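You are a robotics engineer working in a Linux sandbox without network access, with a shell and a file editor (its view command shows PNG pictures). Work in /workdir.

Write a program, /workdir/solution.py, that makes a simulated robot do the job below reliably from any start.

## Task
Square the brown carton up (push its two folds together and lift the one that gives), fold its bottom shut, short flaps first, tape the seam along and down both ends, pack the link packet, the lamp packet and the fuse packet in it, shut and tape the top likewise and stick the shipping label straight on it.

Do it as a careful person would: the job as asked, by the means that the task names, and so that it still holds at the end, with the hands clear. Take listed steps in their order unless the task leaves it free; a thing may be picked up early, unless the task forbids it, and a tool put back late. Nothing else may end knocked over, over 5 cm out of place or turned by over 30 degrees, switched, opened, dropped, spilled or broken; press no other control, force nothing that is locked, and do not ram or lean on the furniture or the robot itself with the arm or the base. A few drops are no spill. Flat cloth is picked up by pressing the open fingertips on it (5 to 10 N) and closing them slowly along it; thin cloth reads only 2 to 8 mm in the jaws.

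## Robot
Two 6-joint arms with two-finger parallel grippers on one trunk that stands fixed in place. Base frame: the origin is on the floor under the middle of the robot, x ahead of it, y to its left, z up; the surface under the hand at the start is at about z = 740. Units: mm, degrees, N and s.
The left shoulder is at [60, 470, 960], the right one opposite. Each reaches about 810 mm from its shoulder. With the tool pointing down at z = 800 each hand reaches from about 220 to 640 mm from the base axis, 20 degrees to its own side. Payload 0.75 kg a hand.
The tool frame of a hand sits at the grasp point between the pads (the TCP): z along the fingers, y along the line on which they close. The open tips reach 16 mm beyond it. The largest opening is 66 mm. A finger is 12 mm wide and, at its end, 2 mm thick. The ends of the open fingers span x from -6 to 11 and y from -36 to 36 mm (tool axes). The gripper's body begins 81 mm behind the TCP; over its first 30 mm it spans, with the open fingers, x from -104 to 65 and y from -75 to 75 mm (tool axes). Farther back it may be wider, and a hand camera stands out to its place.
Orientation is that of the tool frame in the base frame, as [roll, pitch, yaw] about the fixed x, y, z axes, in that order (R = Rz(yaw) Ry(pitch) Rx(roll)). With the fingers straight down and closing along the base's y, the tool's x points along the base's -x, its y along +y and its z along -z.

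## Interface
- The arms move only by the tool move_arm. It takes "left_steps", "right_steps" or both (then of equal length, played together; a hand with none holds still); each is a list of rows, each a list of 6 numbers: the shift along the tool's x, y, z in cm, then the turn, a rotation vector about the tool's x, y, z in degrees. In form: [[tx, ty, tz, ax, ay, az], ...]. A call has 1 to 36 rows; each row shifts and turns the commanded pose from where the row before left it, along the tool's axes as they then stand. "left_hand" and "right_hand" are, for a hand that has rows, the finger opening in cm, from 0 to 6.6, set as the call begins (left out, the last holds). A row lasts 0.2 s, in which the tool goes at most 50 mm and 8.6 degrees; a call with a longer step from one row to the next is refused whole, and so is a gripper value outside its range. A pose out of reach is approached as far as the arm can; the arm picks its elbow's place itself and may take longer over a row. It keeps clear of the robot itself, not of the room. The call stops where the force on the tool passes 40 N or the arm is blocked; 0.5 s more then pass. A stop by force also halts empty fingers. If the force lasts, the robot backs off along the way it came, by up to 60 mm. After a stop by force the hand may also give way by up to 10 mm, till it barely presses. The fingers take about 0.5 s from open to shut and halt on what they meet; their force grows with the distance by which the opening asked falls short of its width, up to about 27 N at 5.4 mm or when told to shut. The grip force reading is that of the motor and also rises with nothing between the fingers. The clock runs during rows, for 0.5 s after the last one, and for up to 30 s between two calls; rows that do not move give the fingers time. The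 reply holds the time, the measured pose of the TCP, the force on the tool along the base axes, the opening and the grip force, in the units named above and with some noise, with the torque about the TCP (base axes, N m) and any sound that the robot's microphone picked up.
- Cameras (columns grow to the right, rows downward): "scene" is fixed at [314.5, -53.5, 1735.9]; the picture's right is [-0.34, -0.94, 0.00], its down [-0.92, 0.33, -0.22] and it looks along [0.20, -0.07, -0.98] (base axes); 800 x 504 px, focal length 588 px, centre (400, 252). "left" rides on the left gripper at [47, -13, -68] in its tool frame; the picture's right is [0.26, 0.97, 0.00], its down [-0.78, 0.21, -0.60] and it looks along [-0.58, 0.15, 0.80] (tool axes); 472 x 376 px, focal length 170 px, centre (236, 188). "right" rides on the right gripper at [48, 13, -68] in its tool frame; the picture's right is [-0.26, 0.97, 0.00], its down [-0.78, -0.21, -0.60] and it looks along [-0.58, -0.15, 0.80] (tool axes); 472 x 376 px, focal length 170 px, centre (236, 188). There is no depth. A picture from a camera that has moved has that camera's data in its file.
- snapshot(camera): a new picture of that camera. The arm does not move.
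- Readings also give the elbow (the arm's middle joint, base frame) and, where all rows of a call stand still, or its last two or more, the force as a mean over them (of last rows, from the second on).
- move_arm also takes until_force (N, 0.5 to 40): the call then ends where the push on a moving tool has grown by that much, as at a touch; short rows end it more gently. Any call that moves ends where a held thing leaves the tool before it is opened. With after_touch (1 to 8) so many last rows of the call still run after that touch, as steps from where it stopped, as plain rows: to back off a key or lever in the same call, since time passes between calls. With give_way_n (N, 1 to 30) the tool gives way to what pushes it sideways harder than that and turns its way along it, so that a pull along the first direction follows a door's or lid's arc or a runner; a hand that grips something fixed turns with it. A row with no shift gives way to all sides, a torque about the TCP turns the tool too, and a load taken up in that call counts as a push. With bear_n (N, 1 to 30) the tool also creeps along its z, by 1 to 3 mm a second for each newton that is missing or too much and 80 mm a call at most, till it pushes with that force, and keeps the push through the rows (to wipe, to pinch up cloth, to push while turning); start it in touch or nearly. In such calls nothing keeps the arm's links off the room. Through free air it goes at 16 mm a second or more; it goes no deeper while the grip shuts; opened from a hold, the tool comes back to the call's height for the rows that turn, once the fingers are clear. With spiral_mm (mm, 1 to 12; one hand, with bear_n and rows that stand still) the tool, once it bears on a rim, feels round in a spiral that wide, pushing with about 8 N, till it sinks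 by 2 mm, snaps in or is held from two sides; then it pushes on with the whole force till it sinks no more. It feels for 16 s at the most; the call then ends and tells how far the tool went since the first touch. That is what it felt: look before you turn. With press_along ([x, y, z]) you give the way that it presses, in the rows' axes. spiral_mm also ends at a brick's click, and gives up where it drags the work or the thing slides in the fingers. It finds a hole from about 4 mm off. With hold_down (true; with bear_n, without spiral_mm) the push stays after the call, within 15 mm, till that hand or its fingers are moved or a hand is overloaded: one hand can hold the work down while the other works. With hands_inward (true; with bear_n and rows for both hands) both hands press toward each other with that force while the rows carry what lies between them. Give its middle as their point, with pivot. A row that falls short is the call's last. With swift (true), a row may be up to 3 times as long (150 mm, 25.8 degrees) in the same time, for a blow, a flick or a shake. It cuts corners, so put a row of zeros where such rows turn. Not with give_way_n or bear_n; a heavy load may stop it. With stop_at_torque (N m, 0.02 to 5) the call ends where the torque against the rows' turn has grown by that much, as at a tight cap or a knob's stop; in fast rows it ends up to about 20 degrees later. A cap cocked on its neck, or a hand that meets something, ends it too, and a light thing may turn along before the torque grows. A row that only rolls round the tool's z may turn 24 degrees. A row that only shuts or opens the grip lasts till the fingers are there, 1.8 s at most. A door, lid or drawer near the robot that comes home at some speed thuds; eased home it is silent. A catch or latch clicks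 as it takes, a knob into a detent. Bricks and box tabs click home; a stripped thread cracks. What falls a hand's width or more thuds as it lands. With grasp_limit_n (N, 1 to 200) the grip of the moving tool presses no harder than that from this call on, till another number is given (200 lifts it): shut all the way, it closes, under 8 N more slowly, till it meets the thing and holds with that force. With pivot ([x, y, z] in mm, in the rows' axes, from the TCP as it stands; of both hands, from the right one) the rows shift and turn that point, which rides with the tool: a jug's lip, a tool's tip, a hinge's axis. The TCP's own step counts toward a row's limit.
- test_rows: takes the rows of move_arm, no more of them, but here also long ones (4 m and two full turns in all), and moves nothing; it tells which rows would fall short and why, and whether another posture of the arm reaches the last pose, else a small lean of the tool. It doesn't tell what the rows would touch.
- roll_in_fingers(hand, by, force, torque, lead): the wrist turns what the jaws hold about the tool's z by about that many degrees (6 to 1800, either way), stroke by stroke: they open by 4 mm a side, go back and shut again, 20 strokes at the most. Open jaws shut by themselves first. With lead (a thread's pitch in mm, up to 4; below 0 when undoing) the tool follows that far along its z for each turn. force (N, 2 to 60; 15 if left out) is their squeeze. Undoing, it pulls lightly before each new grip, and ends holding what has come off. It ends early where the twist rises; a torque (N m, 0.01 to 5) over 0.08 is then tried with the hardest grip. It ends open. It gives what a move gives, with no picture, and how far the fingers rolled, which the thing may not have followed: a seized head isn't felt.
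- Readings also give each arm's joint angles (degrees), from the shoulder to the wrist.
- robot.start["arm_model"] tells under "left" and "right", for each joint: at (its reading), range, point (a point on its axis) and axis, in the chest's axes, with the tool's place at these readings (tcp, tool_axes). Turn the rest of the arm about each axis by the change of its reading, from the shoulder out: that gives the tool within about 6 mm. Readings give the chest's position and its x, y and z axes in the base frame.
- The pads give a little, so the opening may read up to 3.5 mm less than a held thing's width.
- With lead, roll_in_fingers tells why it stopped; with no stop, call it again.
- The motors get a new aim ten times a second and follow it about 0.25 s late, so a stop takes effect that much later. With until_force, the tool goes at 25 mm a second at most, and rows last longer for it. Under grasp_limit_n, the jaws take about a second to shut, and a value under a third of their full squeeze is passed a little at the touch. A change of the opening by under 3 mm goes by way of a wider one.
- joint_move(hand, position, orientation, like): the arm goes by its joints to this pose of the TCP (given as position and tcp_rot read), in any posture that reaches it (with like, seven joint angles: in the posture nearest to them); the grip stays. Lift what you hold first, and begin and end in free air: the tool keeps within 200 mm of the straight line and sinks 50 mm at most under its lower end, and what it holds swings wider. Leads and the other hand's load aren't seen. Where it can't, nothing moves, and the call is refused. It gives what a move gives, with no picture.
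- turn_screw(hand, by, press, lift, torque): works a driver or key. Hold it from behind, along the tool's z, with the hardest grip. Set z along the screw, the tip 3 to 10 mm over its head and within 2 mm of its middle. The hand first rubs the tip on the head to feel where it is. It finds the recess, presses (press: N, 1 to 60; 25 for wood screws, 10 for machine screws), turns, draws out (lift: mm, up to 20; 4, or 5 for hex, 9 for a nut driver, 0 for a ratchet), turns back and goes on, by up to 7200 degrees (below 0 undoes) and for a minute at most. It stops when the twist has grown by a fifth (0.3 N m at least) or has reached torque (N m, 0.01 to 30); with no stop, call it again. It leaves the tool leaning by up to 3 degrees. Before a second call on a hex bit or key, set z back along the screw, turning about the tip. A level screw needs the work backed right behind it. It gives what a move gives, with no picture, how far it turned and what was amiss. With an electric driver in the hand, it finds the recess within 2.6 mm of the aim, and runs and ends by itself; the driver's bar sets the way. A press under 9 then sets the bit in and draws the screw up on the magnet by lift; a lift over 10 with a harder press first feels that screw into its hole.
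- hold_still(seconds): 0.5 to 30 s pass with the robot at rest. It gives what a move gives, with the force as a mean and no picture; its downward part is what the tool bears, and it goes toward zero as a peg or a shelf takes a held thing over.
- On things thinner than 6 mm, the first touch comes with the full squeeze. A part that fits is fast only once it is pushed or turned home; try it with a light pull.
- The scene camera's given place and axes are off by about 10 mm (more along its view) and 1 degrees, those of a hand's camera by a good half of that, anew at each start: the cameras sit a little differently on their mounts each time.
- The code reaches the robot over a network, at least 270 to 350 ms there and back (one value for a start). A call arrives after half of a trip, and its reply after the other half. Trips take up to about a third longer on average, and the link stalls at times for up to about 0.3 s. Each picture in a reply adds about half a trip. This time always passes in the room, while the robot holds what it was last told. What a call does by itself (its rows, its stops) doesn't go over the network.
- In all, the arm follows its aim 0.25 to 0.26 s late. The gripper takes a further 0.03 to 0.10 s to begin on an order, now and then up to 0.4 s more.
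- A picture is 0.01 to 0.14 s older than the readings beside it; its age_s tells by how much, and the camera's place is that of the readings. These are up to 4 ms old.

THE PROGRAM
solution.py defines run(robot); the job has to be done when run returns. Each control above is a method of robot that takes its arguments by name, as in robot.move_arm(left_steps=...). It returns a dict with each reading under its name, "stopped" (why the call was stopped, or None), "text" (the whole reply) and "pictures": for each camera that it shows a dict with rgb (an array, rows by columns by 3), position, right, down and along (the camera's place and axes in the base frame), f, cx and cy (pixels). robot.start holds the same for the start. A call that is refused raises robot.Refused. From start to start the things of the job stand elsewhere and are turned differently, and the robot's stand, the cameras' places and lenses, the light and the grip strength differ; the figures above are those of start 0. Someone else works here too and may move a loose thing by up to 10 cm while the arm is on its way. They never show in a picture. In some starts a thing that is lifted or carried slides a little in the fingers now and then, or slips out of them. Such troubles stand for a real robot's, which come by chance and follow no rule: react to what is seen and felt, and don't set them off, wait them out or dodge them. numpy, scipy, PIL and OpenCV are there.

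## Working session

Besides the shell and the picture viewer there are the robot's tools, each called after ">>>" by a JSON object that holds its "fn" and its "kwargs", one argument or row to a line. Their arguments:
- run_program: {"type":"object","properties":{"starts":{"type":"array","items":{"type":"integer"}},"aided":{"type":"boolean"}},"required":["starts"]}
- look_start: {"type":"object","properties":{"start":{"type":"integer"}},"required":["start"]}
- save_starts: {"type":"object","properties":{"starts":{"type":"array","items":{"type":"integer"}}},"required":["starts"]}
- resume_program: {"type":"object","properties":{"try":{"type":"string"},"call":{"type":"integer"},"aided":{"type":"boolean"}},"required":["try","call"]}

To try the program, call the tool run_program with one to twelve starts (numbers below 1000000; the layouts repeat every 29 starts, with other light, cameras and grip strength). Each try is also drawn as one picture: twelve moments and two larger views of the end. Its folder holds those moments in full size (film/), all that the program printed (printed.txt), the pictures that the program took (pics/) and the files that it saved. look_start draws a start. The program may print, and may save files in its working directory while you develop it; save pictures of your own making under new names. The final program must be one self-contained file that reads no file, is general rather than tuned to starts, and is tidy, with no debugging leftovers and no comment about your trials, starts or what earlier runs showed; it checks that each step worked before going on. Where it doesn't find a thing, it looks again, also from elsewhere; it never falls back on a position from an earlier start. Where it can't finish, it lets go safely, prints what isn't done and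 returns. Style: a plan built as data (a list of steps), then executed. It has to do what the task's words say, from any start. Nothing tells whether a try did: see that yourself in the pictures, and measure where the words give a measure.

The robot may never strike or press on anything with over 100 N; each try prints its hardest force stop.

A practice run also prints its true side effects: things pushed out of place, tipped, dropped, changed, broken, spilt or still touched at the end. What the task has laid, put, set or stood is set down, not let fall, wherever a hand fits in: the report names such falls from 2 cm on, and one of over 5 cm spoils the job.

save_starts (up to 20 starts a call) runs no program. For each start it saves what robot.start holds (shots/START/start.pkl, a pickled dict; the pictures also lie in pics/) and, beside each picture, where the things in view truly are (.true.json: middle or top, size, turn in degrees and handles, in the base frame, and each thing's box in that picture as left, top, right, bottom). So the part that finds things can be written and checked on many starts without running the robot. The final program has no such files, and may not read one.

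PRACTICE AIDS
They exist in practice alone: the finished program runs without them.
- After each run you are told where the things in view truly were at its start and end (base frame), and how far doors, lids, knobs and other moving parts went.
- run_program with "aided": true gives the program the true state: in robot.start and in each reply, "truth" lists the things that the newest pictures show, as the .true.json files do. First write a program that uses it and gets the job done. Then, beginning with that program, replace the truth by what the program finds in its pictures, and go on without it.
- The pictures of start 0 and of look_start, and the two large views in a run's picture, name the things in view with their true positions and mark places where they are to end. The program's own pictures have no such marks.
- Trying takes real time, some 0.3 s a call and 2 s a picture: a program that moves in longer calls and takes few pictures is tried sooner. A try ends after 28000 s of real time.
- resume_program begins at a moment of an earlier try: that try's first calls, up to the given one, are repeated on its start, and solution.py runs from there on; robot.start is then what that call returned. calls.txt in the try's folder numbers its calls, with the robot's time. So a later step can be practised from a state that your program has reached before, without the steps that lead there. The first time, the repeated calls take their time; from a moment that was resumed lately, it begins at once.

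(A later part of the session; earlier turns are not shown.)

```bash
cd /workdir && cat src/j_tape.py
```

```text
# ---------------------------------------------------------------- taping

PIVOT, GUN_GRIP, GUN_HEAD = np.array([3.0, 0, 11]), np.array([-85.0, -17, 28]), 153 * X
# The roller's way in the rim's frame: x, z, the hand's lean, the way it pushes (0 is along x, 90 down), how hard,
# and how far the roller then yields toward the gun's back, as the handle cants between the pads.
OVER_THE_TOP = ((90, 85, 45, 0, 0, 0), (-40, 70, 40, 0, 0, 0), (-138, 40, 28, 0, 0, 0), (-138, 0, 18, 0, 0, 0))
UP_THE_FIRST_END = ((-128, -55, 9, 0, 0, 0), (-114, -55, 5, 0, 9.5, 32), (-114, -20, 9, 0, 9.5, 32),
                    (-114, 4, 12, 0, 9.5, 32), (-110, 13, 14, 30, 10, 31), (-100, 16, 15, 65, 11, 29),
                    (-86, 14, 15, 90, 13, 28))
ALONG_THE_SEAM = ((-50, 14, 26, 90, 13, 28), (101, 14, 33, 90, 12, 28), (123, 2, 40, 90, 0, 0),
                  (126, -6, 70, 180, 0, 0), (126, -11, 85, 180, 0, 0))
DOWN_THE_LAST_END = ((111, -14, 85, 180, 9.5, -25), (111, -59, 84, 180, 9.5, -25))
OFF_THE_BLADE = ((116, -52, 65, 180, 3, -20), (170, -45, 45, 180, 0, -20), (220, 40, 35, 180, 0, -20))


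def gun_in_hand(numbers):
    """The gun's pose in the tool, from its shifts along the tool's x and z and its turns about y and x."""
    across, along, swing, pry = numbers
    return pose(PIVOT + (across, 0, along), spin((pry, swing, 0)) @ np.column_stack([Z, Y, -X])) @ pose(-GUN_GRIP)


def raising(place, angle, tilt, up=0.0):
    """The tool on the gun's handle while that is raised by angle about the head; it swivels between the pads."""
    return on_table(*place, up) @ tips_at(at(about(GUN_HEAD, Y * angle), GUN_GRIP), tilted(tilt, 0), PIVOT)


def tape_seen(view, rim, points):
    """For each point in the rim's frame, whether the picture shows it more orange than the card to both sides."""
    across = np.outer((-10, 0, 10, -50, -42, -34, 34, 42, 50), Y)
    tone = sample(cv2.GaussianBlur(view.tone, (0, 0), 1.2), view.project(at(rim, np.array(points)[:, None] + across)))
    orange = tone[..., 0] - tone[..., 1]
    card = np.median(orange[:, 3:], 1)
    return (np.median(orange[:, :3], 1) > card + 0.16) & (card > 0.65)


class Taping(Folding):
    """Taping the upper end with the gun in the right hand, while the left one holds the carton."""

    def gauge_gun(self, pry=0.0):
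        """Look how the gun, canted by about pry, sits in the hand; gives how far it has swung past the fingers' line."""
        view = self.look("right")
        view.blockers = []
        orange, red = view.shows("tape") + view.votes("tape card", None), view.votes("red", None)

        def parts(numbers):
            return placed(GUN, self.right.now @ gun_in_hand(numbers))

        def merit(numbers):
            handle, roll, _, plate = (view.cover([part]) > 0 for part in parts(numbers))
            return orange[roll & ~plate & ~handle].sum() + 0.3 * red[handle].sum()

        guess = max(((0, 5, swing, pry) for swing in range(-36, 36)), key=merit)
        view.blockers = parts(guess)[3:]
        share, numbers = fit([view], lambda p: parts(p)[:2], guess, (1, 3, 3, 1.5), "red tape card", None, (8, 5, 4))
        if share < 0.12 or not self.has_gun():
            raise Trouble("the gun does not sit right in the hand")
        self.right.held = placed(GUN, gun_in_hand(numbers))
        self.roller = pose(at(gun_in_hand(numbers * (1, 1, 1, 0)), (143, -51, 29)), spin(Y * numbers[2]))
        return numbers[2]

    def has_gun(self):
        return 19 < self.right.opening < 28

    def raise_gun(self):
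        """Raise the gun by its handle; gives whether it is in the hand."""
        def way():
            return [raising(self.places["gun"], *stop) for stop in (
                (0, 0, 75), (0, 0), (12, 0), (25, 0), (40, 5), (55, 14), (55, 20, 50))]

        if "gun" not in self.places:
            self.find("gun", hands=("right",))
        self.reach(right=shifted(way()[0], 50 * Z), right_hand=6.6)
        self.find("gun", hands=("right",))
        if self.gun_home is None or np.linalg.norm((self.places["gun"] - self.gun_left)[:2]) > 25:
            self.gun_home = self.gun_left = self.places["gun"]
        self.reach(right=way())
        self.move(right=way()[1], right_hand=5, speed=80)
        self.settle("right")
        self.grip(6, 200, right=0)
        if self.has_gun():
            lift, self.taken["right"] = way()[2:], ("gun", self.places.pop("gun"))
            self.right.held = placed(GUN, gun_in_hand((0, 5, 0, 0)))
            self.move(right=lift, speed=90)
        if self.has_gun():
            return True
        self.leave_gun()
        return False

    def leave_gun(self):
        self.let_go("right", 50)
        self.move(right=raised(self.right.aimed, max(140, self.right.aimed[2, 3] - TABLE)), right_hand=6.6)
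        self.find("gun", hands=("right",))
        self.gun_left = self.places["gun"]

    def take_gun(self):
        """Raise the gun, and tilt the hand till the gun's weight has swung it in line with the fingers.

        For a carton that stands farther off, it is to swing a little beyond, which brings the wrist nearer.
        """
        def aloft(tilt):
            return tips_at((535, self.taken["right"][1][1], TABLE + 300), tilted(tilt, 0))

        if not any(self.raise_gun() for _ in range(3)):
            raise Trouble("the gun does not stay in the fingers")
        tilt, wanted = 22, np.interp(self.carton[0], (355, 420), (-2, 10))
        for _ in range(4):
            self.move(right=aloft(tilt), rest=2)
            swing = self.gauge_gun()
            if swing > wanted - 4:
                break
            tilt = min(62, tilt - swing + wanted)
        self.move(right=aloft(min(tilt, 22)))

    def put_gun_back(self):
        """Lay the gun down head first where it was found, unless it slips out of the hand before."""
        place, tilt = self.gun_home - 5 * X, 26 + spin_of(self.roller)[1]
        self.right.spot = TIP
        way = [raising(place, *stop) for stop in ((64, tilt, 45), (64, tilt, -2), (56, 12, -2), (45, 0, -2),
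                                                  (35, 0, -2), (25, 0, -2), (15, 0, -2), (7, 0, -2), (0, 0, -2))]
        try:
            if self.has_gun():
                self.reach(right=way, carrying=True)
                self.move(right=way, speed=80, rest=1, carrying=True)
        except Trouble:
            self.wait()
            if self.has_gun():
                raise
        self.leave_gun()

    def roller_poses(self, stops, offset=(0, 0, 0)):
        """Tool poses for the roller's stops; the gun leans more where the arm cannot hold it so steep."""
        def tool(x, z, lean, cant):
            roller = pose(np.add((x, 0, z), offset), spin(Y * lean) @ tilted(0, 90))
            return self.rim @ roller @ inv(shifted(self.roller, cant * Y))

        def reachable(x, z, lean, cant):
            leans = (a for a in range(lean, lean + 14) if self.right.postures(tool(x, z, a - 0.7, cant)))
            return tool(x, z, next(leans, lean), cant)

        return [reachable(*stop[:3], stop[5]) for stop in stops]

    def roll(self, stops, offset=(0, 0, 0), speed=35.0):
        """Take the roller through its stops while the left hand bears against it; gives how far off it ends."""
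        pushes = np.array([self.bear(spin(Y * way) @ X, force) for *_, way, force, _ in stops])
        self.move(right=self.roller_poses(stops, offset), speed=speed, rest=1,
                  push={"right": pushes, "left": HOLD - pushes[0] * (0.65, 0.65, 0)})
        return (at(self.right.now, self.right.spot) - at(self.right.aimed, self.right.spot)) @ self.rim[:3, :3]

    def press_on(self, stop):
        """Press the roller on an end wall; gives the offset of its way at which it bears with the whole force."""
        offset, inward = np.zeros(3), spin(Y * stop[3]) @ X
        for _ in range(3):
            miss = self.roll([stop], offset)
            offset = offset + inward * max(miss @ inward, -3) - Y * 0.6 * (miss + offset)
            if miss @ inward < 7:
                break
        return offset + inward * 3 * self.strips[self.upper_end]

    def lay_tape(self):
        """Up the left end, along the seam and down the right end; the left hand makes way once the roller is on top."""
        self.reach(right=self.roller_poses(OVER_THE_TOP, 20 * Y)
                   + self.roller_poses(UP_THE_FIRST_END + ALONG_THE_SEAM + DOWN_THE_LAST_END))
        self.gauge_gun()
        self.move(right=self.roller_poses(OVER_THE_TOP, 20 * Y) + self.roller_poses(UP_THE_FIRST_END[:1]), speed=110)
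        self.gauge_gun()
        self.right.spot = self.roller[:3, 3]
        self.roll(UP_THE_FIRST_END[:1])
        self.settle("right")
        offset = self.press_on(UP_THE_FIRST_END[1])
        if self.roll(UP_THE_FIRST_END[2:], offset, 25)[0] < -20:
            raise Trouble("the roller does not get over the edge")
        self.move(push={"left": 0 * Z}, rest=1)
        self.move(left=[self.holding(90, 82, 18), self.holding(90, 20, 15)], speed=70)
        self.hold_flaps(20)
        with contextlib.suppress(Trouble):
            self.gauge_gun(-7)
            self.locate("right", skew=0)
        self.roll(ALONG_THE_SEAM)
        self.roll(DOWN_THE_LAST_END[1:], self.press_on(DOWN_THE_LAST_END[0]), 22)
        self.roll(OFF_THE_BLADE, speed=90)
        self.strips[self.upper_end] += 1
        self.withdraw("left")

    def check_tape(self):
        """Each hand looks at its end wall; the seam may show in any picture."""
        self.reach(**{name: self.rim @ tips_at((side * 190, 0, 10), tilted(48, 90 + 90 * side))
                      for name, side in SIDE.items()}, left_hand=6.6, right_hand=6.6)
        self.locate(*HANDS, flaps=12)
        if min(self.flap(NEAR), self.flap(FAR)) < 72:
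            raise Trouble("the flaps have come open")
        self.carton[FLAPS[self.upper_end]] = 90
        views, depths = self.views(*HANDS), (11, 26, 46)[:3 if self.strips[self.upper_end] < 2 else 2]
        for view in views[1:]:
            if not tape_seen(view, self.rim, [(SIDE[view.name] * (LONG / 2 + CARD), 0, -d) for d in depths]).all():
                raise Trouble(f"tape is missing on the {view.name} end")
        seam = np.linspace((-90, 0, CARD), (90, 0, CARD), 10)
        seen = np.any([tape_seen(view, self.rim, seam) for view in views], 0)
        if not seen.all():
            self.park()
            if not (seen | tape_seen(self.look("scene"), self.rim, seam)).all():
                raise Trouble("tape is missing along the seam")
```

```bash
cd /workdir && cat src/a_geometry.py src/z_job.py; cat dev/lib.py; ls dev
```

```text
import collections
import contextlib
import functools
import itertools
import re

import cv2
import numpy as np
from scipy.optimize import least_squares
from scipy.spatial import ConvexHull
from scipy.spatial.transform import Rotation

HANDS = ("left", "right")
TABLE = 740.0
X, Y, Z = np.eye(3)


# ---------------------------------------------------------------- geometry

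def unit(v):
    v = np.asarray(v, float)
    return v / np.maximum(np.linalg.norm(v, axis=-1, keepdims=True), 1e-12)


def spin(degrees):
    """Rotation matrix of a rotation vector given in degrees."""
    return cv2.Rodrigues(np.radians(np.asarray(degrees, float)))[0]


def spin_of(R):
    return Rotation.from_matrix(R[:3, :3]).as_rotvec(degrees=True)


def pose(p=(0, 0, 0), R=np.eye(3)):
    T = np.eye(4)
    T[:3, :3], T[:3, 3] = R, p
    return T


def inv(T):
    return pose(-T[:3, :3].T @ T[:3, 3], T[:3, :3].T)


def at(T, points):
    return np.asarray(points, float) @ T[:3, :3].T + T[:3, 3]


def about(point, degrees):
    """The turn by a rotation vector about an axis through a point."""
    R = spin(degrees)
    return pose(np.asarray(point, float) - R @ point, R)


def on_table(x, y, yaw, z=0.0):
    return pose((x, y, TABLE + z), spin(Z * yaw))


def shifted(T, by):
    return pose(by) @ T


def heading(v):
    return float(np.degrees(np.arctan2(v[1], v[0])))


def wrap(angle, period=360.0):
    return (angle + period / 2) % period - period / 2


def aim(z, x=None, y=None):
    """Axes with the given z, and with x or y as near to the hint as may be."""
    z = unit(z)
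    if x is None:
        x = np.cross(y, z)
    x = unit(x - z * np.dot(x, z))
    return np.column_stack([x, np.cross(z, x), z])


def blend(A, B, s):
    turn = spin_of(A[:3, :3].T @ B[:3, :3])
    return pose(A[:3, 3] + s * (B[:3, 3] - A[:3, 3]), A[:3, :3] @ spin(s * turn))


def gap(A, B):
    """Distance and angle between two poses."""
    return np.linalg.norm(A[:3, 3] - B[:3, 3]), np.linalg.norm(spin_of(A[:3, :3].T @ B[:3, :3]))


class Solid:
    """A convex body: its corners, face planes and edges."""

    def __init__(self, points):
        hull = ConvexHull(np.asarray(points, float))
        self.points = hull.points[hull.vertices]
        self.planes, face = np.unique(hull.equations.round(5) + 0.0, axis=0, return_inverse=True)
        face = face.ravel()
        edges, sides = [], []
        for i, (corners, neighbours) in enumerate(zip(hull.simplices, hull.neighbors)):
            for k, j in enumerate(neighbours):
                if i < j and face[i] != face[j]:
                    edges.append(hull.points[np.delete(corners, k)])
                    sides.append((face[i], face[j]))
        self.edges, self.sides = np.array(edges), np.array(sides)
        self.skin = np.vstack([np.linspace(a, b, int(np.linalg.norm(b - a) / 16) + 2) for a, b in edges])

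    def depth(self, points):
        """About how far points lie outside the body; below zero inside."""
        return (points @ self.planes[:, :3].T + self.planes[:, 3]).max(-1)

    def hit(self, eye, rays):
        """How far along each ray the body is met; infinite where it is missed."""
        slope = rays @ self.planes[:, :3].T
        slope[abs(slope) < 1e-9] = 1e-9
        t = -(self.planes[:, :3] @ eye + self.planes[:, 3]) / slope
        enter = np.where(slope < 0, t, 0).max(-1)
        leave = np.where(slope > 0, t, np.inf).min(-1)
        return np.where(enter < leave, enter, np.inf)

    def outline(self, eye):
        facing = self.planes[:, :3] @ eye + self.planes[:, 3] > 0
        return self.edges[facing[self.sides[:, 0]] != facing[self.sides[:, 1]]]


def block(xs, ys, zs):
    return Solid(list(itertools.product(xs, ys, zs)))


def disc(x, y, radius, zs, n=24):
    turns = np.arange(n) * 2 * np.pi / n
    return Solid([(x + radius * np.cos(a), y + radius * np.sin(a), z) for a in turns for z in zs])


def placed(solids, T):
    return [(solid, T) for solid in solids]


def skin(parts):
    return np.vstack([at(T, solid.skin) for solid, T in parts])


def clearance(parts, others):
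    """About how far the edges of some (solid, pose) parts keep from the others."""
    points = skin(parts)
    return min((solid.depth(at(inv(T), points)).min() for solid, T in others), default=np.inf)


def cast(parts, eye, rays):
    """Distance to the nearest of the parts along each ray; infinite where none is met."""
    return np.min([solid.hit(at(inv(T), eye), rays @ T[:3, :3]) for solid, T in parts], 0)


# ---------------------------------------------------------------- the job

class Job(Packing, Taping, Labelling):
    def __init__(self, robot):
        super().__init__(robot)
        self.stations, self.squeezes, self.labelled = {}, 0, False
        self.gun_home = self.gun_left = None
        self.packed, self.roller, self.strips = [], np.eye(4), collections.Counter()

    def recover(self):
        """After a mishap: put down what is held and bring the hands clear."""
        self.wait()
        for hand, arm in self.arms.items():
            name = self.taken.get(hand, [None])[0]
            if name == "gun" and arm.opening < 12 or name in PACKETS and not self.has_packet(hand):
                self.let_go(hand, min(66, arm.opening + 30))
            elif not name and self.carton is not None:
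                self.grip(**{hand: min(66, arm.opening + 20)})
        if self.left.push[2] < HOLD[2] / 2 and self.creased:
            self.let_flaps_spring()
        self.withdraw(*HANDS)
        for hand, (name, place) in list(self.taken.items()):
            if name in PACKETS:
                self.set_packet(name, hand, place)
            elif name == "gun":
                self.put_gun_back()
        self.park()


# A step's actions, each with its arguments, are begun again from the first one if any of them fails.
Step = collections.namedtuple("Step", "what actions tries", defaults=(4,))
SHUT_AND_TAPE = [(Job.fold_shorts,), (Job.fold_far,), (Job.fold_near,), (Job.take_gun,), (Job.lay_tape,),
                 (Job.put_gun_back,), (Job.check_tape,)]
PLAN = [
    Step("look the table over", [(Job.survey,), (Job.choose_stations,)]),
    Step("lay the packets aside", [(Job.make_room,)]),
    Step("square the carton up", [(Job.square,)], tries=6),
    Step("shut and tape its bottom", [(Job.stand, "taping", -90), *SHUT_AND_TAPE], tries=5),
    Step("turn it over", [(Job.stand, "packing", 90)]),
    *(Step(f"pack the {name} packet", [(Job.stand, "packing", 90), (Job.pack, name)]) for name in PACKETS),
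    Step("shut and tape its top", [(Job.stand, "taping", 90), *SHUT_AND_TAPE], tries=5),
    Step("lay the label on", [(Job.lay_label,)]),
    Step("press the label on and see that it is straight", [(Job.press_label,), (Job.check_label,)], tries=2),
    Step("bring the hands clear", [(Job.park,)]),
]


def attempt(job, step):
    """Try a step till it has worked; gives whether it has."""
    for _ in range(step.tries):
        try:
            for action, *arguments in step.actions:
                action(job, *arguments)
            return True
        except (Trouble, job.robot.Refused) as error:
            print(f"Trying to {step.what}: {error}.")
        for _ in range(2):
            with contextlib.suppress(Trouble, job.robot.Refused):
                job.recover()
                break
    return False


def run(robot):
    job = Job(robot)
    for done, step in enumerate(PLAN):
        if not attempt(job, step):
            print("Not done: " + "; ".join(rest.what for rest in PLAN[done:]) + ".")
            return
    print("The carton is packed, taped and labelled.")
import os,glob,pickle,time,sys,json
os.environ.setdefault('OMP_NUM_THREADS','1')
for _f in sorted(glob.glob('/workdir/src/*.py')): exec(compile(open(_f).read(),_f,'exec'))
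np.set_printoptions(precision=1, suppress=True, linewidth=200)
sys.path.append('/workdir/tmp')
from mont import mont
def draw(view,parts=(),s=1.0,col=(0,255,0),im=None):
    if im is None: im=cv2.resize(cv2.cvtColor(np.uint8(view.rgb),cv2.COLOR_RGB2BGR),None,fx=s,fy=s,interpolation=cv2.INTER_CUBIC)
    if len(parts):
        for p in view.outline(parts,4)[2]: cv2.circle(im,tuple(np.int32((p+.5)*s*16-8)),12,col,-1,cv2.LINE_AA,4)
    return im
class Proxy:
    def __init__(s,robot,n=0): s._r=robot; s.n=n; s.start=robot.start; s.last=robot.start; s.Refused=robot.Refused; s.truth={}; s.note(robot.start)
    def note(s,r):
        if 'truth' in r: s.truth={t['name'].replace('brown carton ',''):t for t in r['truth']}
        for l in r.get('text','').split('\n'):
            if l and not l.startswith(('left_','right_','time_s','chest','taken')) and 'joints allow' not in l and 'stops so far' not in l: print(f'  [{s.n}]',l[:200])
    def __getattr__(s,k):
        def f(**kw):
            s.n+=1; r=getattr(s._r,k)(**kw); s.note(r)
            if 'time_s' in r: s.last=r
            return r
        return f
def sig(r): return np.r_[r['time_s'],r['left_joint angles'],r['right_joint angles']]
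def check(b,name,wait=True):
    if wait: b.wait(0.5)
    keep(b)
    p=b.robot; d={k:v for k,v in b.__dict__.items() if k!='robot'}
    pickle.dump((sig(p.last),p.n,d),open(f'ck_{name}.pkl','wb')); print(f'CK {name} call {p.n} t {p.last["time_s"]}')
def saved(run,call):
    f=open(f'/workdir/runs/{run}/states.pkl','rb'); best=None
    while True:
        try: n,d=pickle.load(f)
        except EOFError: return best
        if n<=call: best=d
def keep(b):
    with open('states.pkl','ab') as f: pickle.dump((b.robot.n,{k:v for k,v in b.__dict__.items() if k not in('robot','views')}),f)
def begin(robot,run=None,call=None,cls=None):
    sys.stdout=open('log.txt','w',buffering=1)
    cls=cls or globals().get('Job',Bench); p=Proxy(robot)
    if run:
        b=cls.__new__(cls); b.__dict__.update(saved(run,call)); b.robot=p; p.n=call; b.resumed=run
        fresh=cls(Proxy(type('R',(),dict(start=pickle.load(open('/workdir/shots/0/start.pkl','rb')),Refused=None))))
        for o,n in [(b,fresh)]+[(b.arms[h],fresh.arms[h]) for h in HANDS]:
            for k,v in n.__dict__.items(): o.__dict__.setdefault(k,v)
        return b
    if robot.start['time_s']>0:
        best=None
        for f in sorted(glob.glob('/workdir/runs/*/ck_*.pkl'),key=os.path.getmtime)[::-1][:600]:
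            try: s,n,d=pickle.load(open(f,'rb'))
            except Exception: continue
            e=abs(s-sig(robot.start)).sum()
            if best is None or e<best[0]: best=(e,f,n,d)
            if e<.01: break
        b=cls.__new__(cls); b.__dict__.update(best[3]); b.robot=p; p.n=best[2]; b.resumed=best[1].split('ck_')[-1][:-4]; print('resumed',best[1][13:],round(best[0],1))
        return b
    b=cls(p); b.resumed=None; return b
def tr(b):
    T=b.robot.truth; o=''
    for n,t in T.items():
        if 'now' in t: o+=f" {''.join(w[0] for w in n.split()[:2])}={t['now']:.0f}"
        elif n in('brown carton','red tape gun'): o+=f" {n.split()[-1]}={np.array(t['centre'],int)} y{t['yaw']:.0f} t{t['tilt']}"
    return o
def st(b,h):
    a=b.arms[h]; return f"{h[0]}: tip {at(a.now,TIP)} err {at(a.now,TIP)-at(a.aimed,TIP)} dq {a.q-a.goal} F {a.force} w {a.opening}"
FILM=[]
def shot(b,name='scene',centre=(430,-170,800),size=520,parts=(),tag='',px=380):
    v=b.look(name); im=draw(v,parts)
    if name=='scene':
        c=v.project(np.array(centre,float)); r=size/2*v.f/np.linalg.norm(v.camera[:3,3]-centre); s=px/(2*r)
        im=cv2.warpAffine(im,np.array([[s,0,px/2-s*c[0]],[0,s,px*.4-s*c[1]]]),(px,int(px*.8)),flags=cv2.INTER_CUBIC)
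    else: im=cv2.resize(im[::-1,::-1],(px,int(px*.8)),interpolation=cv2.INTER_AREA)
    im=np.uint8(255*(im/255.)**.75); cv2.putText(im,f'{b.robot.n} {tag}',(3,14),0,.45,(0,255,255),1)
    FILM.append(im); mont(FILM,'m.png',4); return v
START=int(os.getcwd().split('start')[-1].split('_')[0]) if 'start' in os.getcwd() else -1
def tg(b):
    t=b.robot.truth.get('red tape gun')
    if not t: return 'no gun'
    I=inv(b.right.now); c=at(I,t['centre']); h=at(I,t['handles'][0]) if 'handles' in t else c*0; d=c-h
    return f"gun tilt {t['tilt']} in tool: c {c} h {h} swing {np.degrees(np.arctan2(d[0],d[2])):.1f} pry {np.degrees(np.arctan2(d[1],np.hypot(d[0],d[2]))):.1f} low {t['foot_top_z'][0]}"
def true_roller(b):
    """roller frame in the tool: z=u, y=v, x=-w"""
    t=b.robot.truth['red tape gun']; I=inv(b.right.now); c=at(I,t['centre']); d=c-at(I,t['handles'][0])
    R=spin(Y*np.degrees(np.arctan2(d[0],d[2]))); return pose(c+R@[0,-51,143],R)
def s2(b,h,P=None):
    a=b.arms[h]; P=TIP if P is None else P[:3,3]; return f"{h[0]} {at(a.now,P).round()} e{(at(a.now,P)-at(a.aimed,P)).round()} F{a.force.round()}".replace('.','')
DRY=False
_take=Body.take
def _logged(b,r):
    o=_take(b,r); keep(b)
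    with open('joints.txt','a') as f:
        for h,a in b.arms.items():
            J=a.jacobian(a.q); tau=-(np.degrees(J[:3].T@a.force)/1000+J[3:].T@np.array(r[h+'_moment']))
            f.write(' '.join(f'{v:.3f}' for v in np.r_[h=='right',a.q,a.refine(a.told,a.refine(a.told,a.goal))-a.q,tau,a.sag(a.q)])+'\n')
    return o
Body.take=_logged
_look=Bench.look
def _kept(b,name):
    v=_look(b,name)
    pickle.dump(dict(name=name,png=cv2.imencode('.png',np.uint8(v.rgb))[1],f=v.f,centre=v.centre,camera=v.camera,balance=v.balance,
        arms={h:(a.now,a.opening,a.q,[a.base@F for F in a.frames(a.q+a.offset)]) for h,a in b.arms.items()},truth=b.robot.truth,state=getattr(b,'carton',None)),open(f'v{b.robot.n:03d}_{name}.pkl','wb'))
    return v
Bench.look=_kept
def load_view(f):
    d=pickle.load(open(f,'rb')); C=d['camera']
    v=View(d['name'],dict(rgb=cv2.imdecode(d['png'],1),f=d['f'],cx=d['centre'][0]+.5,cy=d['centre'][1]+.5,position=C[:3,3],along=C[:3,2],right=C[:3,0]),d['balance'])
    for h,(T,w,q,F) in d['arms'].items(): v.blockers+=placed(fingers(round(w))+HAND_SOLIDS*(h!=v.name),T)+[(s,F[k]) for k,s in LINK_SOLIDS.items() if h!=v.name]
    v.truth,v.arms,v.state=d['truth'],d['arms'],d['state']; return v
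def true_skew(T):
    for n,f in (('left wall',lambda a:a),('right wall',lambda a:a),('back wall',lambda a:180-a)):
        if n in T: return f(T[n]['now'])
    return 90.
SIDES=('front','right','back','left')
def true_state(T,guess):
    s=np.array(guess,float); s[SKEW]=true_skew(T) if any(n+' wall' in T for n in SIDES) else s[SKEW]
    names=['brown carton']+[n+' wall' for n in SIDES[1:]]+[f'{n} {e} flap' for e in ('bottom','top') for n in SIDES]
    for i,n in enumerate(names[4:]):
        if n in T: s[5+i]=T[n]['now']
    def res(x):
        t=s.copy(); t[:4]=x[:4]; M,parts=carton_model(t)
        r=[at(P,S.points.mean(0))+Z*x[4]-T[n]['centre'] for n,(S,P) in zip(names,parts) if n in T]
        if 'inside' in T: r.append(at(parts[0][1],[100,-42,70])+Z*x[4]-T['inside']['top'])
        return np.r_[np.ravel(r),.002*(x[:4]-s[:4])]
    o=least_squares(res,np.r_[s[:4],0]); s[:4]=o.x[:4]; true_state.extra=(round(o.x[4],1),round(abs(o.fun).max(),1)); return s
def see(b,tag='',name='scene'):
    v=shot(b,name,tag=str(tag))
    if not DRY: b.carton=true_state(b.robot.truth,b.carton); print(tag,'|',b.carton[:5],b.carton[5:].round().astype(int),*true_state.extra)
    return carton_model(b.carton)[0]
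def heard(b): return ' '.join(l for l in b.robot.last.get('text','').split('\n') if l.startswith('heard'))

def thumb(v,parts,centre,tag,px=300,size=560):
    im=draw(v,parts)
    if v.name=='scene':
        c=v.project(np.array(centre,float)); r=size/2*v.f/np.linalg.norm(v.camera[:3,3]-centre); s=px/(2*r)
        im=cv2.warpAffine(im,np.array([[s,0,px/2-s*c[0]],[0,s,px*.4-s*c[1]]]),(px,int(px*.8)),flags=cv2.INTER_CUBIC)
    else: im=cv2.resize(im[::-1,::-1],(px,int(px*.8)),interpolation=cv2.INTER_AREA)
    im=np.uint8(255*(im/255.)**.75); cv2.putText(im,tag,(3,14),0,.45,(0,255,255),1); return im
def _hook(cls,name,after):
    f=getattr(cls,name)
    def g(b,*a,**k):
        r=f(b,*a,**k)
        if not DRY:
            try: after(b,r,*a,**k)
            except Exception as e: print('hook',name,repr(e))
        return r
    setattr(cls,name,g)
_best=best_fit
def best_fit(*a,**k):
    r=_best(*a,**k); SH.append(round(float(r[0]),2)); return r
SH=[]
def who(skip=('g','after','_located','_found','locate','find','_trace','play','move','stay','swing','reach','grip','_logged','take')):
    f=sys._getframe(1)
    while f.f_code.co_name in skip: f=f.f_back
    return f'{f.f_code.co_name}:{f.f_lineno}'
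def _located(b,r,*a,**k):
    o=f'[{b.robot.n}] loc {who()} {b.carton[:5].round()} {SH[-1]}'
    if b.robot.truth:
        t=true_state(b.robot.truth,b.carton); e=b.carton-t; E=FLAPS[b.upper_end]; o+=f' err {e[:5]} fl {t[E].round()} {b.carton[E][::2].round()}'
        if abs(true_state.extra[0])>2 or true_state.extra[1]>3: o+=f' !{true_state.extra[0]},{true_state.extra[1]}'
    print(o)
def _found(b,r,*names,**k):
    o=f'[{b.robot.n}] find'
    for n in names:
        t=[t for m,t in b.robot.truth.items() if m in(n+' packet','red tape '+n,'shipping '+n)]
        o+=f' {n}{b.places[n].round()}'
        if t:
            e=b.places[n]-np.r_[t[0]['centre'][:2],t[0]['yaw']+90*(n=='label')]; e[2]=wrap(e[2],180)
            if abs(e).max()>2.5: o+=f'E{e.round()}'
    print(o,SH[-len(names):])
def _trace(b,r,*a,**k):
    with open('trace.txt','a') as f: f.write(f"[{b.robot.n}] {who()} "+' '.join(s2(b,h,pose(b.arms[h].spot))+f' w{b.arms[h].opening:.0f}' for h in a[0])+' '+str(b.robot.last.get('heard') or '')+'\n')
_hook(Bench,'locate',_located); _hook(Bench,'find',_found); _hook(Body,'play',_trace)
def _named(f):
    def g(b,*a):
        if not DRY: keep(b)
        print(f'DO {f.__name__} {" ".join(map(str,a))} call {b.robot.n} t {b.robot.last["time_s"]:.0f}')
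        try: f(b,*a)
        except Trouble:
            import traceback; print('  at',[f'{f.name}:{f.lineno}' for f in traceback.extract_tb(sys.exc_info()[2]) if f.name!='g'][:4],b.robot.n); raise
    return g
def steps(b,first=0,last=None,skip=0,tries=None,upto=None):
    for i,step in list(enumerate(PLAN))[first:last]:
        if not DRY: keep(b)
        print(f'STEP {i} {step.what} call {b.robot.n} t {b.robot.last["time_s"]:.0f}')
        acts=[(_named(f),*a) for f,*a in step.actions][skip if i==first else 0:upto]
        if not attempt(b,step._replace(actions=acts,tries=tries or step.tries)): print('FAILED'); return False
    if not DRY: keep(b)
    print(f'END call {b.robot.n} t {b.robot.last["time_s"]:.0f}'); return True
def _gun(b,r,*a):
    o=f'[{b.robot.n}] gun {who()} roller {b.roller[:3,3]} swing {spin_of(b.roller)[1]:.1f} w{b.right.opening}'
    if 'red tape gun' in b.robot.truth: o+=f" err {at(b.right.held[0][1],[0,0,29])-at(inv(b.right.now),b.robot.truth['red tape gun']['centre'])} true swing {tg(b).split('swing')[1][:5]}"
    print(o)
def _label(b,r,*a):
    t=b.robot.truth.get('shipping label'); print(f'[{b.robot.n}] label',r,SH[-1],t and (at(inv(b.rim),t['centre']),wrap(t['yaw']-b.carton[2],90),t.get('tilt')))
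_hook(Taping,'gauge_gun',_gun); _hook(Labelling,'gauge_label',_label)
def gun_true(b,snap='scene'):
    """true roller place in the true rim frame, real lean and side swing"""
    b.robot.snapshot(camera=snap); T=b.robot.truth; t=T.get('red tape gun')
    if not t: return 'no gun'
    s=true_state(T,b.carton); I=inv(pose(carton_model(s)[0][:3,3]+(48+true_state.extra[0])*Z,spin(Z*s[2])))
    c=at(I,t['centre']); d=c-at(I,t['handles'][0]); v=(I@b.right.now)[:3,1]; w=unit(np.cross(d,v)); u=spin(-w*10.4)@unit(d); v=np.cross(w,u)
    return f"roller {(c+143.5*u-52*v).round()} lean {np.degrees(np.arctan2(-u[0],-u[2])):.0f} side {np.degrees(np.arcsin(u[1])):.0f} nom {at(inv(b.rim)@b.right.now,b.roller[:3,3]).round()} w{b.right.opening} F{b.right.force.round()} c{s[:3].round()}".replace('. ',' ').replace('.]',']')
def _rolled(b,r,stops,*a,**k):
    if b.robot.truth and ROLL_LOG: print(f'[{b.robot.n}] roll',stops[-1],'off',np.round(a[0]) if a else '','miss',r.round(),gun_true(b))
ROLL_LOG=True
_hook(Taping,'roll',_rolled)
__pycache__
base.py
dry.py
dry_more.py
ed.py
exp.py
flaps028.py
geo.py
lg.sh
lib.py
savelayout.py
src_old
sum.sh
tape031.py
tape034.py
tape039.py
tapes.py
tc.sh
w1.sh
walls.py
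```

```bash
cd /workdir && cat src/b_arms.py
```

```text
# ---------------------------------------------------------------- arms

class Trouble(Exception):
    """A step did not work."""


JOINTS = [0, 1, 3, 4, 5, 6]
FRICTION = np.array([0.08, 0.65, 0.35, 0.2, 0.2, 0.15])       # degrees that a moving joint trails
LINK_LOADS = ((1, 0.8, (12, 0, 207)), (2, 0.79, (0, 0, 106)), (3, 0.42, (0, 0, 51)),
              (4, 0.42, (0, 0, 47)), (5, 0.6, (-8, 0, -110)))
SAG = np.array([0, 0.11, 0.13, 0.7, 0.2, 3.0])                 # degrees for each N m of own weight
GIVE = np.array([0.78, 0.13, 0.15, 0.7, 0.4, 3.0])             # degrees for each N m from outside
DOWN = aim(-Z, x=-X)
PARK = {"left": pose((330, 380, 1020), DOWN), "right": pose((330, -560, 1020), DOWN)}
UPRIGHT = np.array([0, 0, 0, 0, 60, 0])
STRIDE = np.array([4.5, 4.5, 6, 13, 11, 16])                   # degrees in a row through free air
OTHER = {"left": "right", "right": "left"}
HEEL, TOE = np.array([10.0, 0.0, 15.0]), np.array([0.0, 0.0, 15.0])   # the tips' two corners
TIP = np.array([5.0, 0.0, 16.0])                               # middle of the fingertips, tool axes
HAND_SOLIDS = [block((-22, 30), (-75, 75), (-112, -81)), block((-30, 30), (-30, 30), (-225, -110)),
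               block((-130, -62), (-32, 32), (-165, -105)), block((36, 62), (-26, 26), (-95, -64))]
LINK_SOLIDS = {1: block((-30, 85), (-45, 45), (60, 330)), 2: block((-30, 30), (-45, 45), (-30, 200)),
               3: block((-35, 35), (-40, 40), (0, 120))}
BEAM = block((-200, 160), (-600, 600), (400, 860))             # the robot's own body
# The table, the beam, and the back of the table, where the leaflet leans.
FURNITURE = [block((0, 1200), (-1200, 1200), (400, TABLE)), BEAM,
             Solid([(x, y, z) for x, z in ((665, TABLE), (1200, TABLE), (790, 1080), (1200, 1080)) for y in (-560, 20)])]


@functools.cache
def fingers(opening):
    corners = [(0, -1, 15), (10, -1, 15), (0, 1, 15), (10, 1, 15), (-22, 4, -55), (26, 4, -55),
               (-22, 24, -55), (26, 28, -55), (-20, 4, -81), (20, 4, -81), (-20, 22, -81), (20, 22, -81)]
    return [Solid([(x, side * (opening / 2 + y), z) for x, y, z in corners]) for side in (1, -1)]


def finger_end(opening, side):
    """The wedge that a finger's end shows to the cameras."""
    corners = [(0.35, -0.9, 13.7), (9.9, -0.9, 13.7), (0.35, 0.6, 13.7), (9.9, 0.6, 13.7),
               (-11.4, 2.25, -20), (16.6, 2.25, -20), (-11.4, 10, -20), (16.6, 15.5, -20)]
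    return Solid([(x, side * (opening / 2 + y), z) for x, y, z in corners])


def tilted(tilt, toward, yaw=None):
    """Tool axes: fingers down, turned by yaw, then leant so that they point toward a heading.

    Without a yaw, the camera ends up under the hand.
    """
    return spin(spin(Z * toward) @ -Y * tilt) @ spin(Z * (toward if yaw is None else yaw)) @ DOWN


def tips_at(point, R, spot=TIP):
    """The tool pose that puts the fingertips, or another spot of the tool, at a place."""
    return pose(np.asarray(point, float) - R @ spot, R)


def by_hand(moments):
    """Turn a list of {hand: value} into {hand: list of values}."""
    return {name: [moment[name] for moment in moments] for name in moments[0]}


def past_straight(rows):
    """Rows of both arms' joints, changed so that a wrist passes its straight pose in one row of its own."""
    rows[1:-1, :, 4] = np.copysign(np.maximum(abs(rows[1:-1, :, 4]), 11.5), rows[1:-1, :, 4])
    passed = [rows[0]]
    for before, after in zip(rows, rows[1:]):
        crossing = (before * after < 0) & (np.arange(6) == 4)
        passed += [np.where(crossing, after, before)] * bool(crossing.any()) + [after]
    return np.array(passed)


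class Arm:
    """One arm: its kinematics, what its readings are off by, and what it was last told."""

    def __init__(self, name, start):
        model = start["arm_model"][name]
        points = np.array(model["point"])
        upper = points[3] - points[1]
        self.name = name
        self.sign = np.sign(model["axis"][0][2])
        self.shoulder = points[1] + np.round(start["chest position"])
        self.upper = np.linalg.norm(upper)
        self.fore = np.linalg.norm(points[5] - points[3])
        self.hand = np.linalg.norm(model["tcp"] - points[5])
        ahead = spin(Z * self.sign * model["at"][0]) @ X
        self.crook = np.degrees(np.arctan2(upper @ ahead, upper[2])) - model["at"][1]
        self.limits = np.array(model["range"])[JOINTS]
        self.axes = np.array([Z * self.sign, Y, Y, Z * self.sign, Y, Z * self.sign])
        self.links = np.array([self.shoulder, 0 * Z, spin(Y * self.crook) @ Z * self.upper,
                               Z * (self.fore - 100), Z * 100, Z * self.hand])
        self.base, self.offset = np.eye(4), np.zeros(6)
        self.habits = np.column_stack([FRICTION, -np.ones(6), np.zeros(6)])
        self.doubt = np.tile(np.diag([0.15, 0.3, 0.2]) ** 2, (6, 1, 1))
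        self.spot, self.held, self.way_out = TIP, [], []
        self.read(start)
        self.slacken()
        picture = start["pictures"][name]
        self.given_mount = inv(self.told) @ camera_pose(picture)
        self.mount = self.given_mount

    def read(self, reply):
        turn = Rotation.from_euler("xyz", reply[self.name + "_tcp_rot"], degrees=True)
        tool = pose(reply[self.name + "_position"], turn.as_matrix())
        coarse = np.array(reply[self.name + "_joint angles"])[JOINTS]
        self.q = self.refine(tool, coarse)
        self.opening = reply[self.name + "_gripper_width"]
        self.force = np.array(reply[self.name + "_ft_force"])

    def frames(self, q):
        T, frames = np.eye(4), []
        for link, axis, angle in zip(self.links, self.axes, q):
            T = T @ pose(link, spin(axis * angle))
            frames.append(T)
        return frames

    def jacobian(self, q):
        """Tool shift in mm and turn in degrees for one degree of each joint."""
        frames = self.frames(q)
        axes = np.array([F[:3, :3] @ a for F, a in zip(frames, self.axes)])
        levers = np.array([frames[-1][:3, 3] - F[:3, 3] for F in frames])
        return np.vstack([np.radians(np.cross(axes, levers)).T, axes.T])

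    def refine(self, tool, q):
        """Joint readings near q that give this tool reading."""
        for _ in range(3):
            now, J = self.frames(q)[-1], self.jacobian(q)
            miss = np.r_[tool[:3, 3] - now[:3, 3], spin_of(tool[:3, :3] @ now[:3, :3].T)]
            q = q + np.linalg.solve(J.T @ J + 0.3 * np.eye(6), J.T @ miss)
        return q

    def place(self, q):
        """Where the tool truly is at these joint readings."""
        return self.base @ self.frames(q + self.offset)[-1]

    @property
    def now(self):
        return self.place(self.q)

    @property
    def aimed(self):
        return self.place(self.goal)

    def postures(self, tool):
        """All joint readings, elbow up, that truly put the tool there."""
        T = inv(self.base) @ tool
        wrist = T[:3, 3] - self.hand * T[:3, 2] - self.shoulder
        bend = (wrist @ wrist - self.upper ** 2 - self.fore ** 2) / (2 * self.upper * self.fore)
        if abs(bend) > 1:
            return []
        bend = np.arccos(bend)
        lift = np.arctan2(np.hypot(*wrist[:2]), wrist[2]) - np.arctan2(
            self.fore * np.sin(bend), self.upper + self.fore * np.cos(bend))
        lift, bend, swing = np.degrees(lift), np.degrees(bend), heading(wrist)
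        R = (spin(Z * swing) @ spin(Y * (lift + bend))).T @ T[:3, :3]
        found = []
        for way in (1, -1):
            roll, pitch = heading(way * R[:, 2]), way * np.degrees(np.arccos(np.clip(R[2, 2], -1, 1)))
            twist = heading(((spin(Z * roll) @ spin(Y * pitch)).T @ R)[:, 0])
            q = np.array([swing * self.sign, lift - self.crook, bend + self.crook,
                          roll * self.sign, pitch, twist * self.sign]) - self.offset
            if (q > self.limits[:, 0] + 2).all() and (q < self.limits[:, 1] - 2).all() and q[2] > 20:
                found.append(q)
        return found

    def solve(self, tool, near):
        found = self.postures(tool)
        if not found:
            raise Trouble(f"the {self.name} hand cannot reach {tool[:3, 3].round()}")
        return min(found, key=lambda q: abs(q - near).sum())

    def onward(self, q, tool, most=60):
        """The next joint readings on a way."""
        then = self.solve(tool, q)
        if abs(then - q).max() > most:
            raise Trouble(f"the {self.name} wrist would have to flip")
        return then

    def effort(self, q):
        """How unhandy a posture is: far from the present one, twisted, or near a joint's limit."""
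        return abs(q - self.goal).sum() + 3 * abs(q[3]) + 40 * max(0, abs(q).max() - 145)

    def entry(self, way):
        """The handiest posture at the first pose from which the others can be reached in turn, or None."""
        if not all(self.postures(tool) for tool in way):
            return None
        for first in sorted(self.postures(way[0]), key=self.effort):
            with contextlib.suppress(Trouble):
                q = first
                for start, end in zip(way, way[1:]):
                    rows = int(np.max(np.divide(gap(start, end), (30, 6)))) + 1
                    for row in range(rows):
                        q = self.onward(q, blend(start, end, (row + 1) / rows), 35)
                return first
        return None

    def parts(self, q):
        """The solids of the fingers, the hand, the links and what is held."""
        frames = [self.base @ F for F in self.frames(q + self.offset)]
        return (placed(fingers(round(self.opening)) + HAND_SOLIDS, frames[-1])
                + [(solid, frames[link]) for link, solid in LINK_SOLIDS.items()]
                + [(solid, frames[-1] @ T) for solid, T in self.held])

    def sag(self, q):
        frames, torque = self.frames(q), np.zeros(6)
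        for link, mass, centre in LINK_LOADS:
            point = at(frames[link], centre)
            for j, F in enumerate(frames[:link + 1]):
                lever, axis = point - F[:3, 3], F[:3, :3] @ self.axes[j]
                torque[j] += 0.00981 * mass * (lever[0] * axis[1] - lever[1] * axis[0])
        return SAG * torque

    def traits(self):
        """What keeps each joint from its command: friction, weight and a bias. habits are their gains."""
        return np.column_stack([self.lean, self.sag(self.goal), np.ones(6)])

    def learn(self):
        """Refit the habits to where a move through free air has ended."""
        traits = self.traits()
        spread = np.einsum("jik,jk->ji", self.doubt, traits)
        gain = spread / ((spread * traits).sum(1, keepdims=True) + 0.35 ** 2)
        self.habits = self.habits + gain * np.clip(self.goal - self.q, -1.2, 1.2)[:, None]
        self.doubt = self.doubt - gain[:, :, None] * spread[:, None, :]

    def give(self, q, force, spot):
        """How much further the joints must be sent for a spot of the tool to bear a force."""
        J, lever = self.jacobian(q), self.frames(q)[-1][:3, :3] @ spot
        return GIVE * (np.degrees(J[:3].T @ force) + J[3:].T @ np.cross(lever, force)) / 1000

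    def order(self, q):
        """The pose to command, clear of the beam, so that the soft joints arrive at q and push as they should."""
        bent = self.give(q, self.push, self.spot)
        step = q + bent - self.goal - self.bent
        self.anchored &= abs(q - self.goal).max() < 0.01
        self.lean = np.clip(np.where(abs(step) < 1e-3, 0.7, 1.0) * self.lean + step / 0.25, -1, 1) * (not self.anchored)
        self.goal, self.bent = q, bent
        told = self.frames(q + (self.habits * self.traits()).sum(1) + bent + self.trim)[-1]
        return shifted(told, (X + Z) * max(0, 4 - clearance(placed(HAND_SOLIDS, told), [(BEAM, np.eye(4))])))

    def anchor(self):
        """Aim at where the hand now rests, so that it pushes just as it is told till it is sent elsewhere."""
        if self.postures(self.now):
            self.goal, self.trim, self.anchored = self.q.copy(), np.zeros(6), True

    def slacken(self):
        """At the start and after a stop, the command is only about where the arm stands."""
        self.goal, self.told = self.q.copy(), self.frames(self.q)[-1]
        self.lean, self.trim, self.bent = np.zeros((3, 6))
        self.push, self.known, self.anchored = np.zeros(3), False, False


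class Body:
    """Both arms, moved by true tool poses."""

    def __init__(self, robot):
        self.robot = robot
        self.arms = {name: Arm(name, robot.start) for name in HANDS}
        self.left, self.right = self.arms["left"], self.arms["right"]

    def take(self, reply):
        for arm in self.arms.values():
            arm.read(reply)
        return reply["stopped"] or next((line for line in reply["text"].splitlines() if "out of reach" in line), None)

    def wait(self, seconds=0.5):
        self.take(self.robot.hold_still(seconds=seconds))

    def hop(self, name, q):
        """Go a short way by the robot's own joint move: it passes a straight wrist, and the command is then known."""
        arm = self.arms[name]
        told = arm.order(q)
        turn = Rotation.from_matrix(told[:3, :3]).as_euler("xyz", degrees=True)
        with contextlib.suppress(self.robot.Refused):
            stopped = self.take(self.robot.joint_move(hand=name, position=told[:3, 3].tolist(),
                                                      orientation=turn.tolist(), like=np.insert(q, 2, 0).tolist()))
            arm.told, arm.known = told, True
            if stopped:
                arm.slacken()
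                raise Trouble(f"a move was stopped: {stopped}")

    def obstacles(self):
        """What the arms have to keep clear of, as (solid, pose) parts."""
        return placed(FURNITURE, np.eye(4))

    def routes(self, goals):
        """Ways by the joints to the goals, as rows: the straight one first, then higher and wider ones."""
        ends = {name: (self.arms[name].goal, q) for name, q in goals.items()}
        rise = np.array([0, -9, 0, 0, 0, 0])
        steps = sorted(itertools.product(range(4), repeat=2), key=sum)
        for wide, (first, last) in itertools.product((False, True), steps):
            stops = []
            for name, (start, end) in ends.items():
                rest = self.arms[name].solve(PARK[name], UPRIGHT)[:3]
                stops.append([start, start + first * rise, *[np.r_[rest, q[3:]] for q in (start, end) if wide],
                              end + last * rise, end])
            stops = np.swapaxes(stops, 0, 1)
            rows = [np.linspace(a, b, int(np.ceil(np.linalg.norm((b - a) / STRIDE, axis=1).max())) + 1)[1:]
                    for a, b in zip(stops, stops[1:])]
            yield dict(zip(goals, np.swapaxes(past_straight(np.vstack([stops[:1], *rows])), 0, 1)))

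    def room(self, route, obstacles):
        """By how much a route keeps farther from everything than it has to."""
        kept = []
        for row in zip(*route.values()):
            parts = {name: arm.parts(dict(zip(route, row)).get(name, arm.goal)) for name, arm in self.arms.items()}
            kept.append([clearance(parts[name], obstacles + parts[OTHER[name]]) for name in route])
        kept = np.array(kept)
        away = 3 * np.arange(len(kept))[:, None] - 4
        return (kept - np.minimum(np.minimum(kept[0] + away, kept[-1] + away[::-1]), 22)).min()

    def follow(self, route, **options):
        """Play a route's rows, with a hop wherever a wrist is about straight."""
        straight = {name: rows[:-1, 4] * rows[1:, 4] < 60 for name, rows in route.items()}
        cuts = np.flatnonzero(np.any(list(straight.values()), 0)) + 1
        for start, end in zip([0, *cuts], [*cuts, None]):
            self.play({name: [(q, np.zeros(3)) for q in rows[start:end]] for name, rows in route.items()}, **options)
            for name in route:
                if end and straight[name][end - 1]:
                    self.hop(name, route[name][end])

    def swing(self, goals, **options):
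        """Go through free air by the joints, round what is in the way."""
        obstacles, best = self.obstacles(), (-np.inf, None)
        for route in self.routes(goals):
            best = max(best, (self.room(route, obstacles), route), key=lambda tried: tried[0])
            if best[0] >= 0:
                break
        if best[0] < -14:
            raise Trouble(f"there is no free way for the {' and '.join(goals)} hand")
        for arm in map(self.arms.get, goals):
            arm.trim, arm.push = np.zeros(6), np.zeros(3)
            if not arm.known:
                self.hop(arm.name, arm.goal)
        self.follow({name: np.array([*rows[:-1], 0.3 * rows[-2:][0] + 0.7 * rows[-1], rows[-1]])
                     for name, rows in best[1].items()}, **options)
        for arm in map(self.arms.get, goals):
            if abs(arm.q - arm.goal).max() > 20:
                arm.slacken()
                raise Trouble(f"the {arm.name} arm has taken another posture")
            if not arm.held:
                arm.learn()

    def park(self, *names):
        goals = {name: self.arms[name].solve(PARK[name], UPRIGHT) for name in names or HANDS}
        goals = {name: q for name, q in goals.items() if abs(q - self.arms[name].goal).max() > 1}
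        if goals:
            self.swing(goals)

    def reach(self, left=None, right=None, **options):
        """Swing to the first of a hand's poses, in a posture in which it can go on through the others."""
        goals = {name: self.arms[name].entry(np.reshape(way, (-1, 4, 4)))
                 for name, way in zip(HANDS, (left, right)) if way is not None}
        for name, q in goals.items():
            if q is None:
                raise Trouble(f"the {name} hand cannot reach all that it has to")
        self.swing(goals, **options)

    def move(self, left=None, right=None, push=None, speed=140.0, turn=28.0, rest=0, **options):
        """Move along straight lines through tool poses; both hands keep in step.

        push gives, for a hand, the force that it is to bear with: one, or one for each pose.
        """
        ways = {}
        for name, way in zip(HANDS, (left, right)):
            arm = self.arms[name]
            if way is not None or name in (push or {}):
                poses = np.reshape(arm.aimed if way is None else way, (-1, 4, 4))
                forces = np.reshape((push or {}).get(name, arm.push), (-1, 3))
                ways[name] = [(arm.aimed, arm.push)] + [(poses[:k + 1][-1], forces[:k + 1][-1])
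                                                        for k in range(max(len(poses), len(forces)))]
        legs = max(map(len, ways.values()))
        ways = {name: way + way[-1:] * (legs - len(way)) for name, way in ways.items()}
        track = {name: [(self.arms[name].goal, None)] for name in ways}
        for i in range(1, legs):
            spans = [(*gap(way[i - 1][0], way[i][0]), np.linalg.norm(way[i][1] - way[i - 1][1]))
                     for way in ways.values()]
            rows = max(1, int(np.ceil(np.max(np.divide(spans, (speed, turn, 15))) / 0.2 - 1e-6)))
            for name, way in ways.items():
                (start, first), (end, last) = way[i - 1:i + 1]
                for share in np.arange(1, rows + 1) / rows:
                    q = self.arms[name].onward(track[name][-1][0], blend(start, end, share))
                    track[name].append((q, first + share * (last - first)))
        self.play({name: goals[1:] + goals[-1:] * rest for name, goals in track.items()}, **options)

    def play(self, track, carrying=False, **options):
        """Send joint goals with their pushes, one for each row.

        The move goes on after a row that falls just a little short and, unless it is carrying, after losing hold.
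        """
        done, count = 0, len(next(iter(track.values())))
        for _ in range(count + 3):
            part, rows, told = range(done, min(count, done + 36)), {}, {}
            for name, goals in track.items():
                arm, steps = self.arms[name], []
                for i in part:
                    q, arm.push = goals[i]
                    told[name, i] = arm.order(q)
                    step, arm.told = inv(arm.told) @ told[name, i], told[name, i]
                    steps.append(np.r_[step[:3, 3] / 10, spin_of(step)])
                rows[name + "_steps"] = np.array(steps)
            longest = max((np.linalg.norm(r.reshape(-1, 2, 3), axis=2) / (4.95, 8.5)).max() for r in rows.values())
            extra = {"swift": True} if longest > 1 else {}
            stopped = self.take(self.robot.move_arm(**{k: r.tolist() for k, r in rows.items()}, **options, **extra))
            done = part.stop
            if stopped:
                row, short = re.search(r"row (\d+)", stopped), re.search(r"short by ([\d.]+) mm and ([\d.]+)", stopped)
                if not (float(short[1]) + 3 * float(short[2]) < 14 if short else "left the tool" in stopped and not carrying):
                    break
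                done = min(part.start + int(row[1]), done) if row else done
                for arm in map(self.arms.get, track):
                    arm.told, arm.known = told[arm.name, done - 1] if short else arm.frames(arm.q)[-1], False
                done -= not short
            if done == count:
                return
        for name in track:
            self.arms[name].slacken()
        raise Trouble(f"a move was stopped: {stopped}")

    def stay(self, names, rows=1, **options):
        self.play({name: [(self.arms[name].goal, self.arms[name].push)] * rows for name in names}, **options)

    def grip(self, rows=3, limit=None, **openings):
        """Set finger openings, in mm."""
        options = {name + "_hand": width / 10 for name, width in openings.items()}
        if limit:
            options["grasp_limit_n"] = limit
        self.stay(openings, rows, **options)

    def settle(self, *names, within=2.2, tries=2):
        """Trim the commands of hands in free air till they stand where they were sent."""
        for _ in range(tries):
            late = [self.arms[n] for n in names
                    if np.max(np.divide(gap(self.arms[n].now, self.arms[n].aimed), (1, 0.5))) > within]
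            if not late:
                return
            for arm in late:
                miss = arm.goal - arm.q
                arm.trim = arm.trim + 0.8 * miss
                arm.lean = np.where(abs(miss) > 0.1, np.sign(miss), arm.lean) / 0.7
            self.stay([arm.name for arm in late])

    def make_up(self, name, most=8):
        """Trim the command of a hand that bears down by what its force reading lacks."""
        arm = self.arms[name]
        arm.trim = arm.trim + arm.give(arm.goal, Z * np.clip((arm.push + arm.force)[2], -most, most), arm.spot)
        self.stay([name])

    def withdraw(self, *names):
        """Stop pushing, leave by the way out if there is one, then draw back and up as far as the hands can go."""
        self.move(push={name: np.zeros(3) for name in names})
        for name in names:
            arm = self.arms[name]
            way_out, arm.way_out = arm.way_out, []
            if len(way_out):
                self.move(**{name: way_out}, speed=50)
            back = arm.aimed @ pose(-30 * Z)
            for way in ([back, shifted(back, 60 * Z)], [back], [shifted(arm.aimed, 25 * Z)]):
                with contextlib.suppress(Trouble):
                    self.move(**{name: way}, speed=80)
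                    break
```

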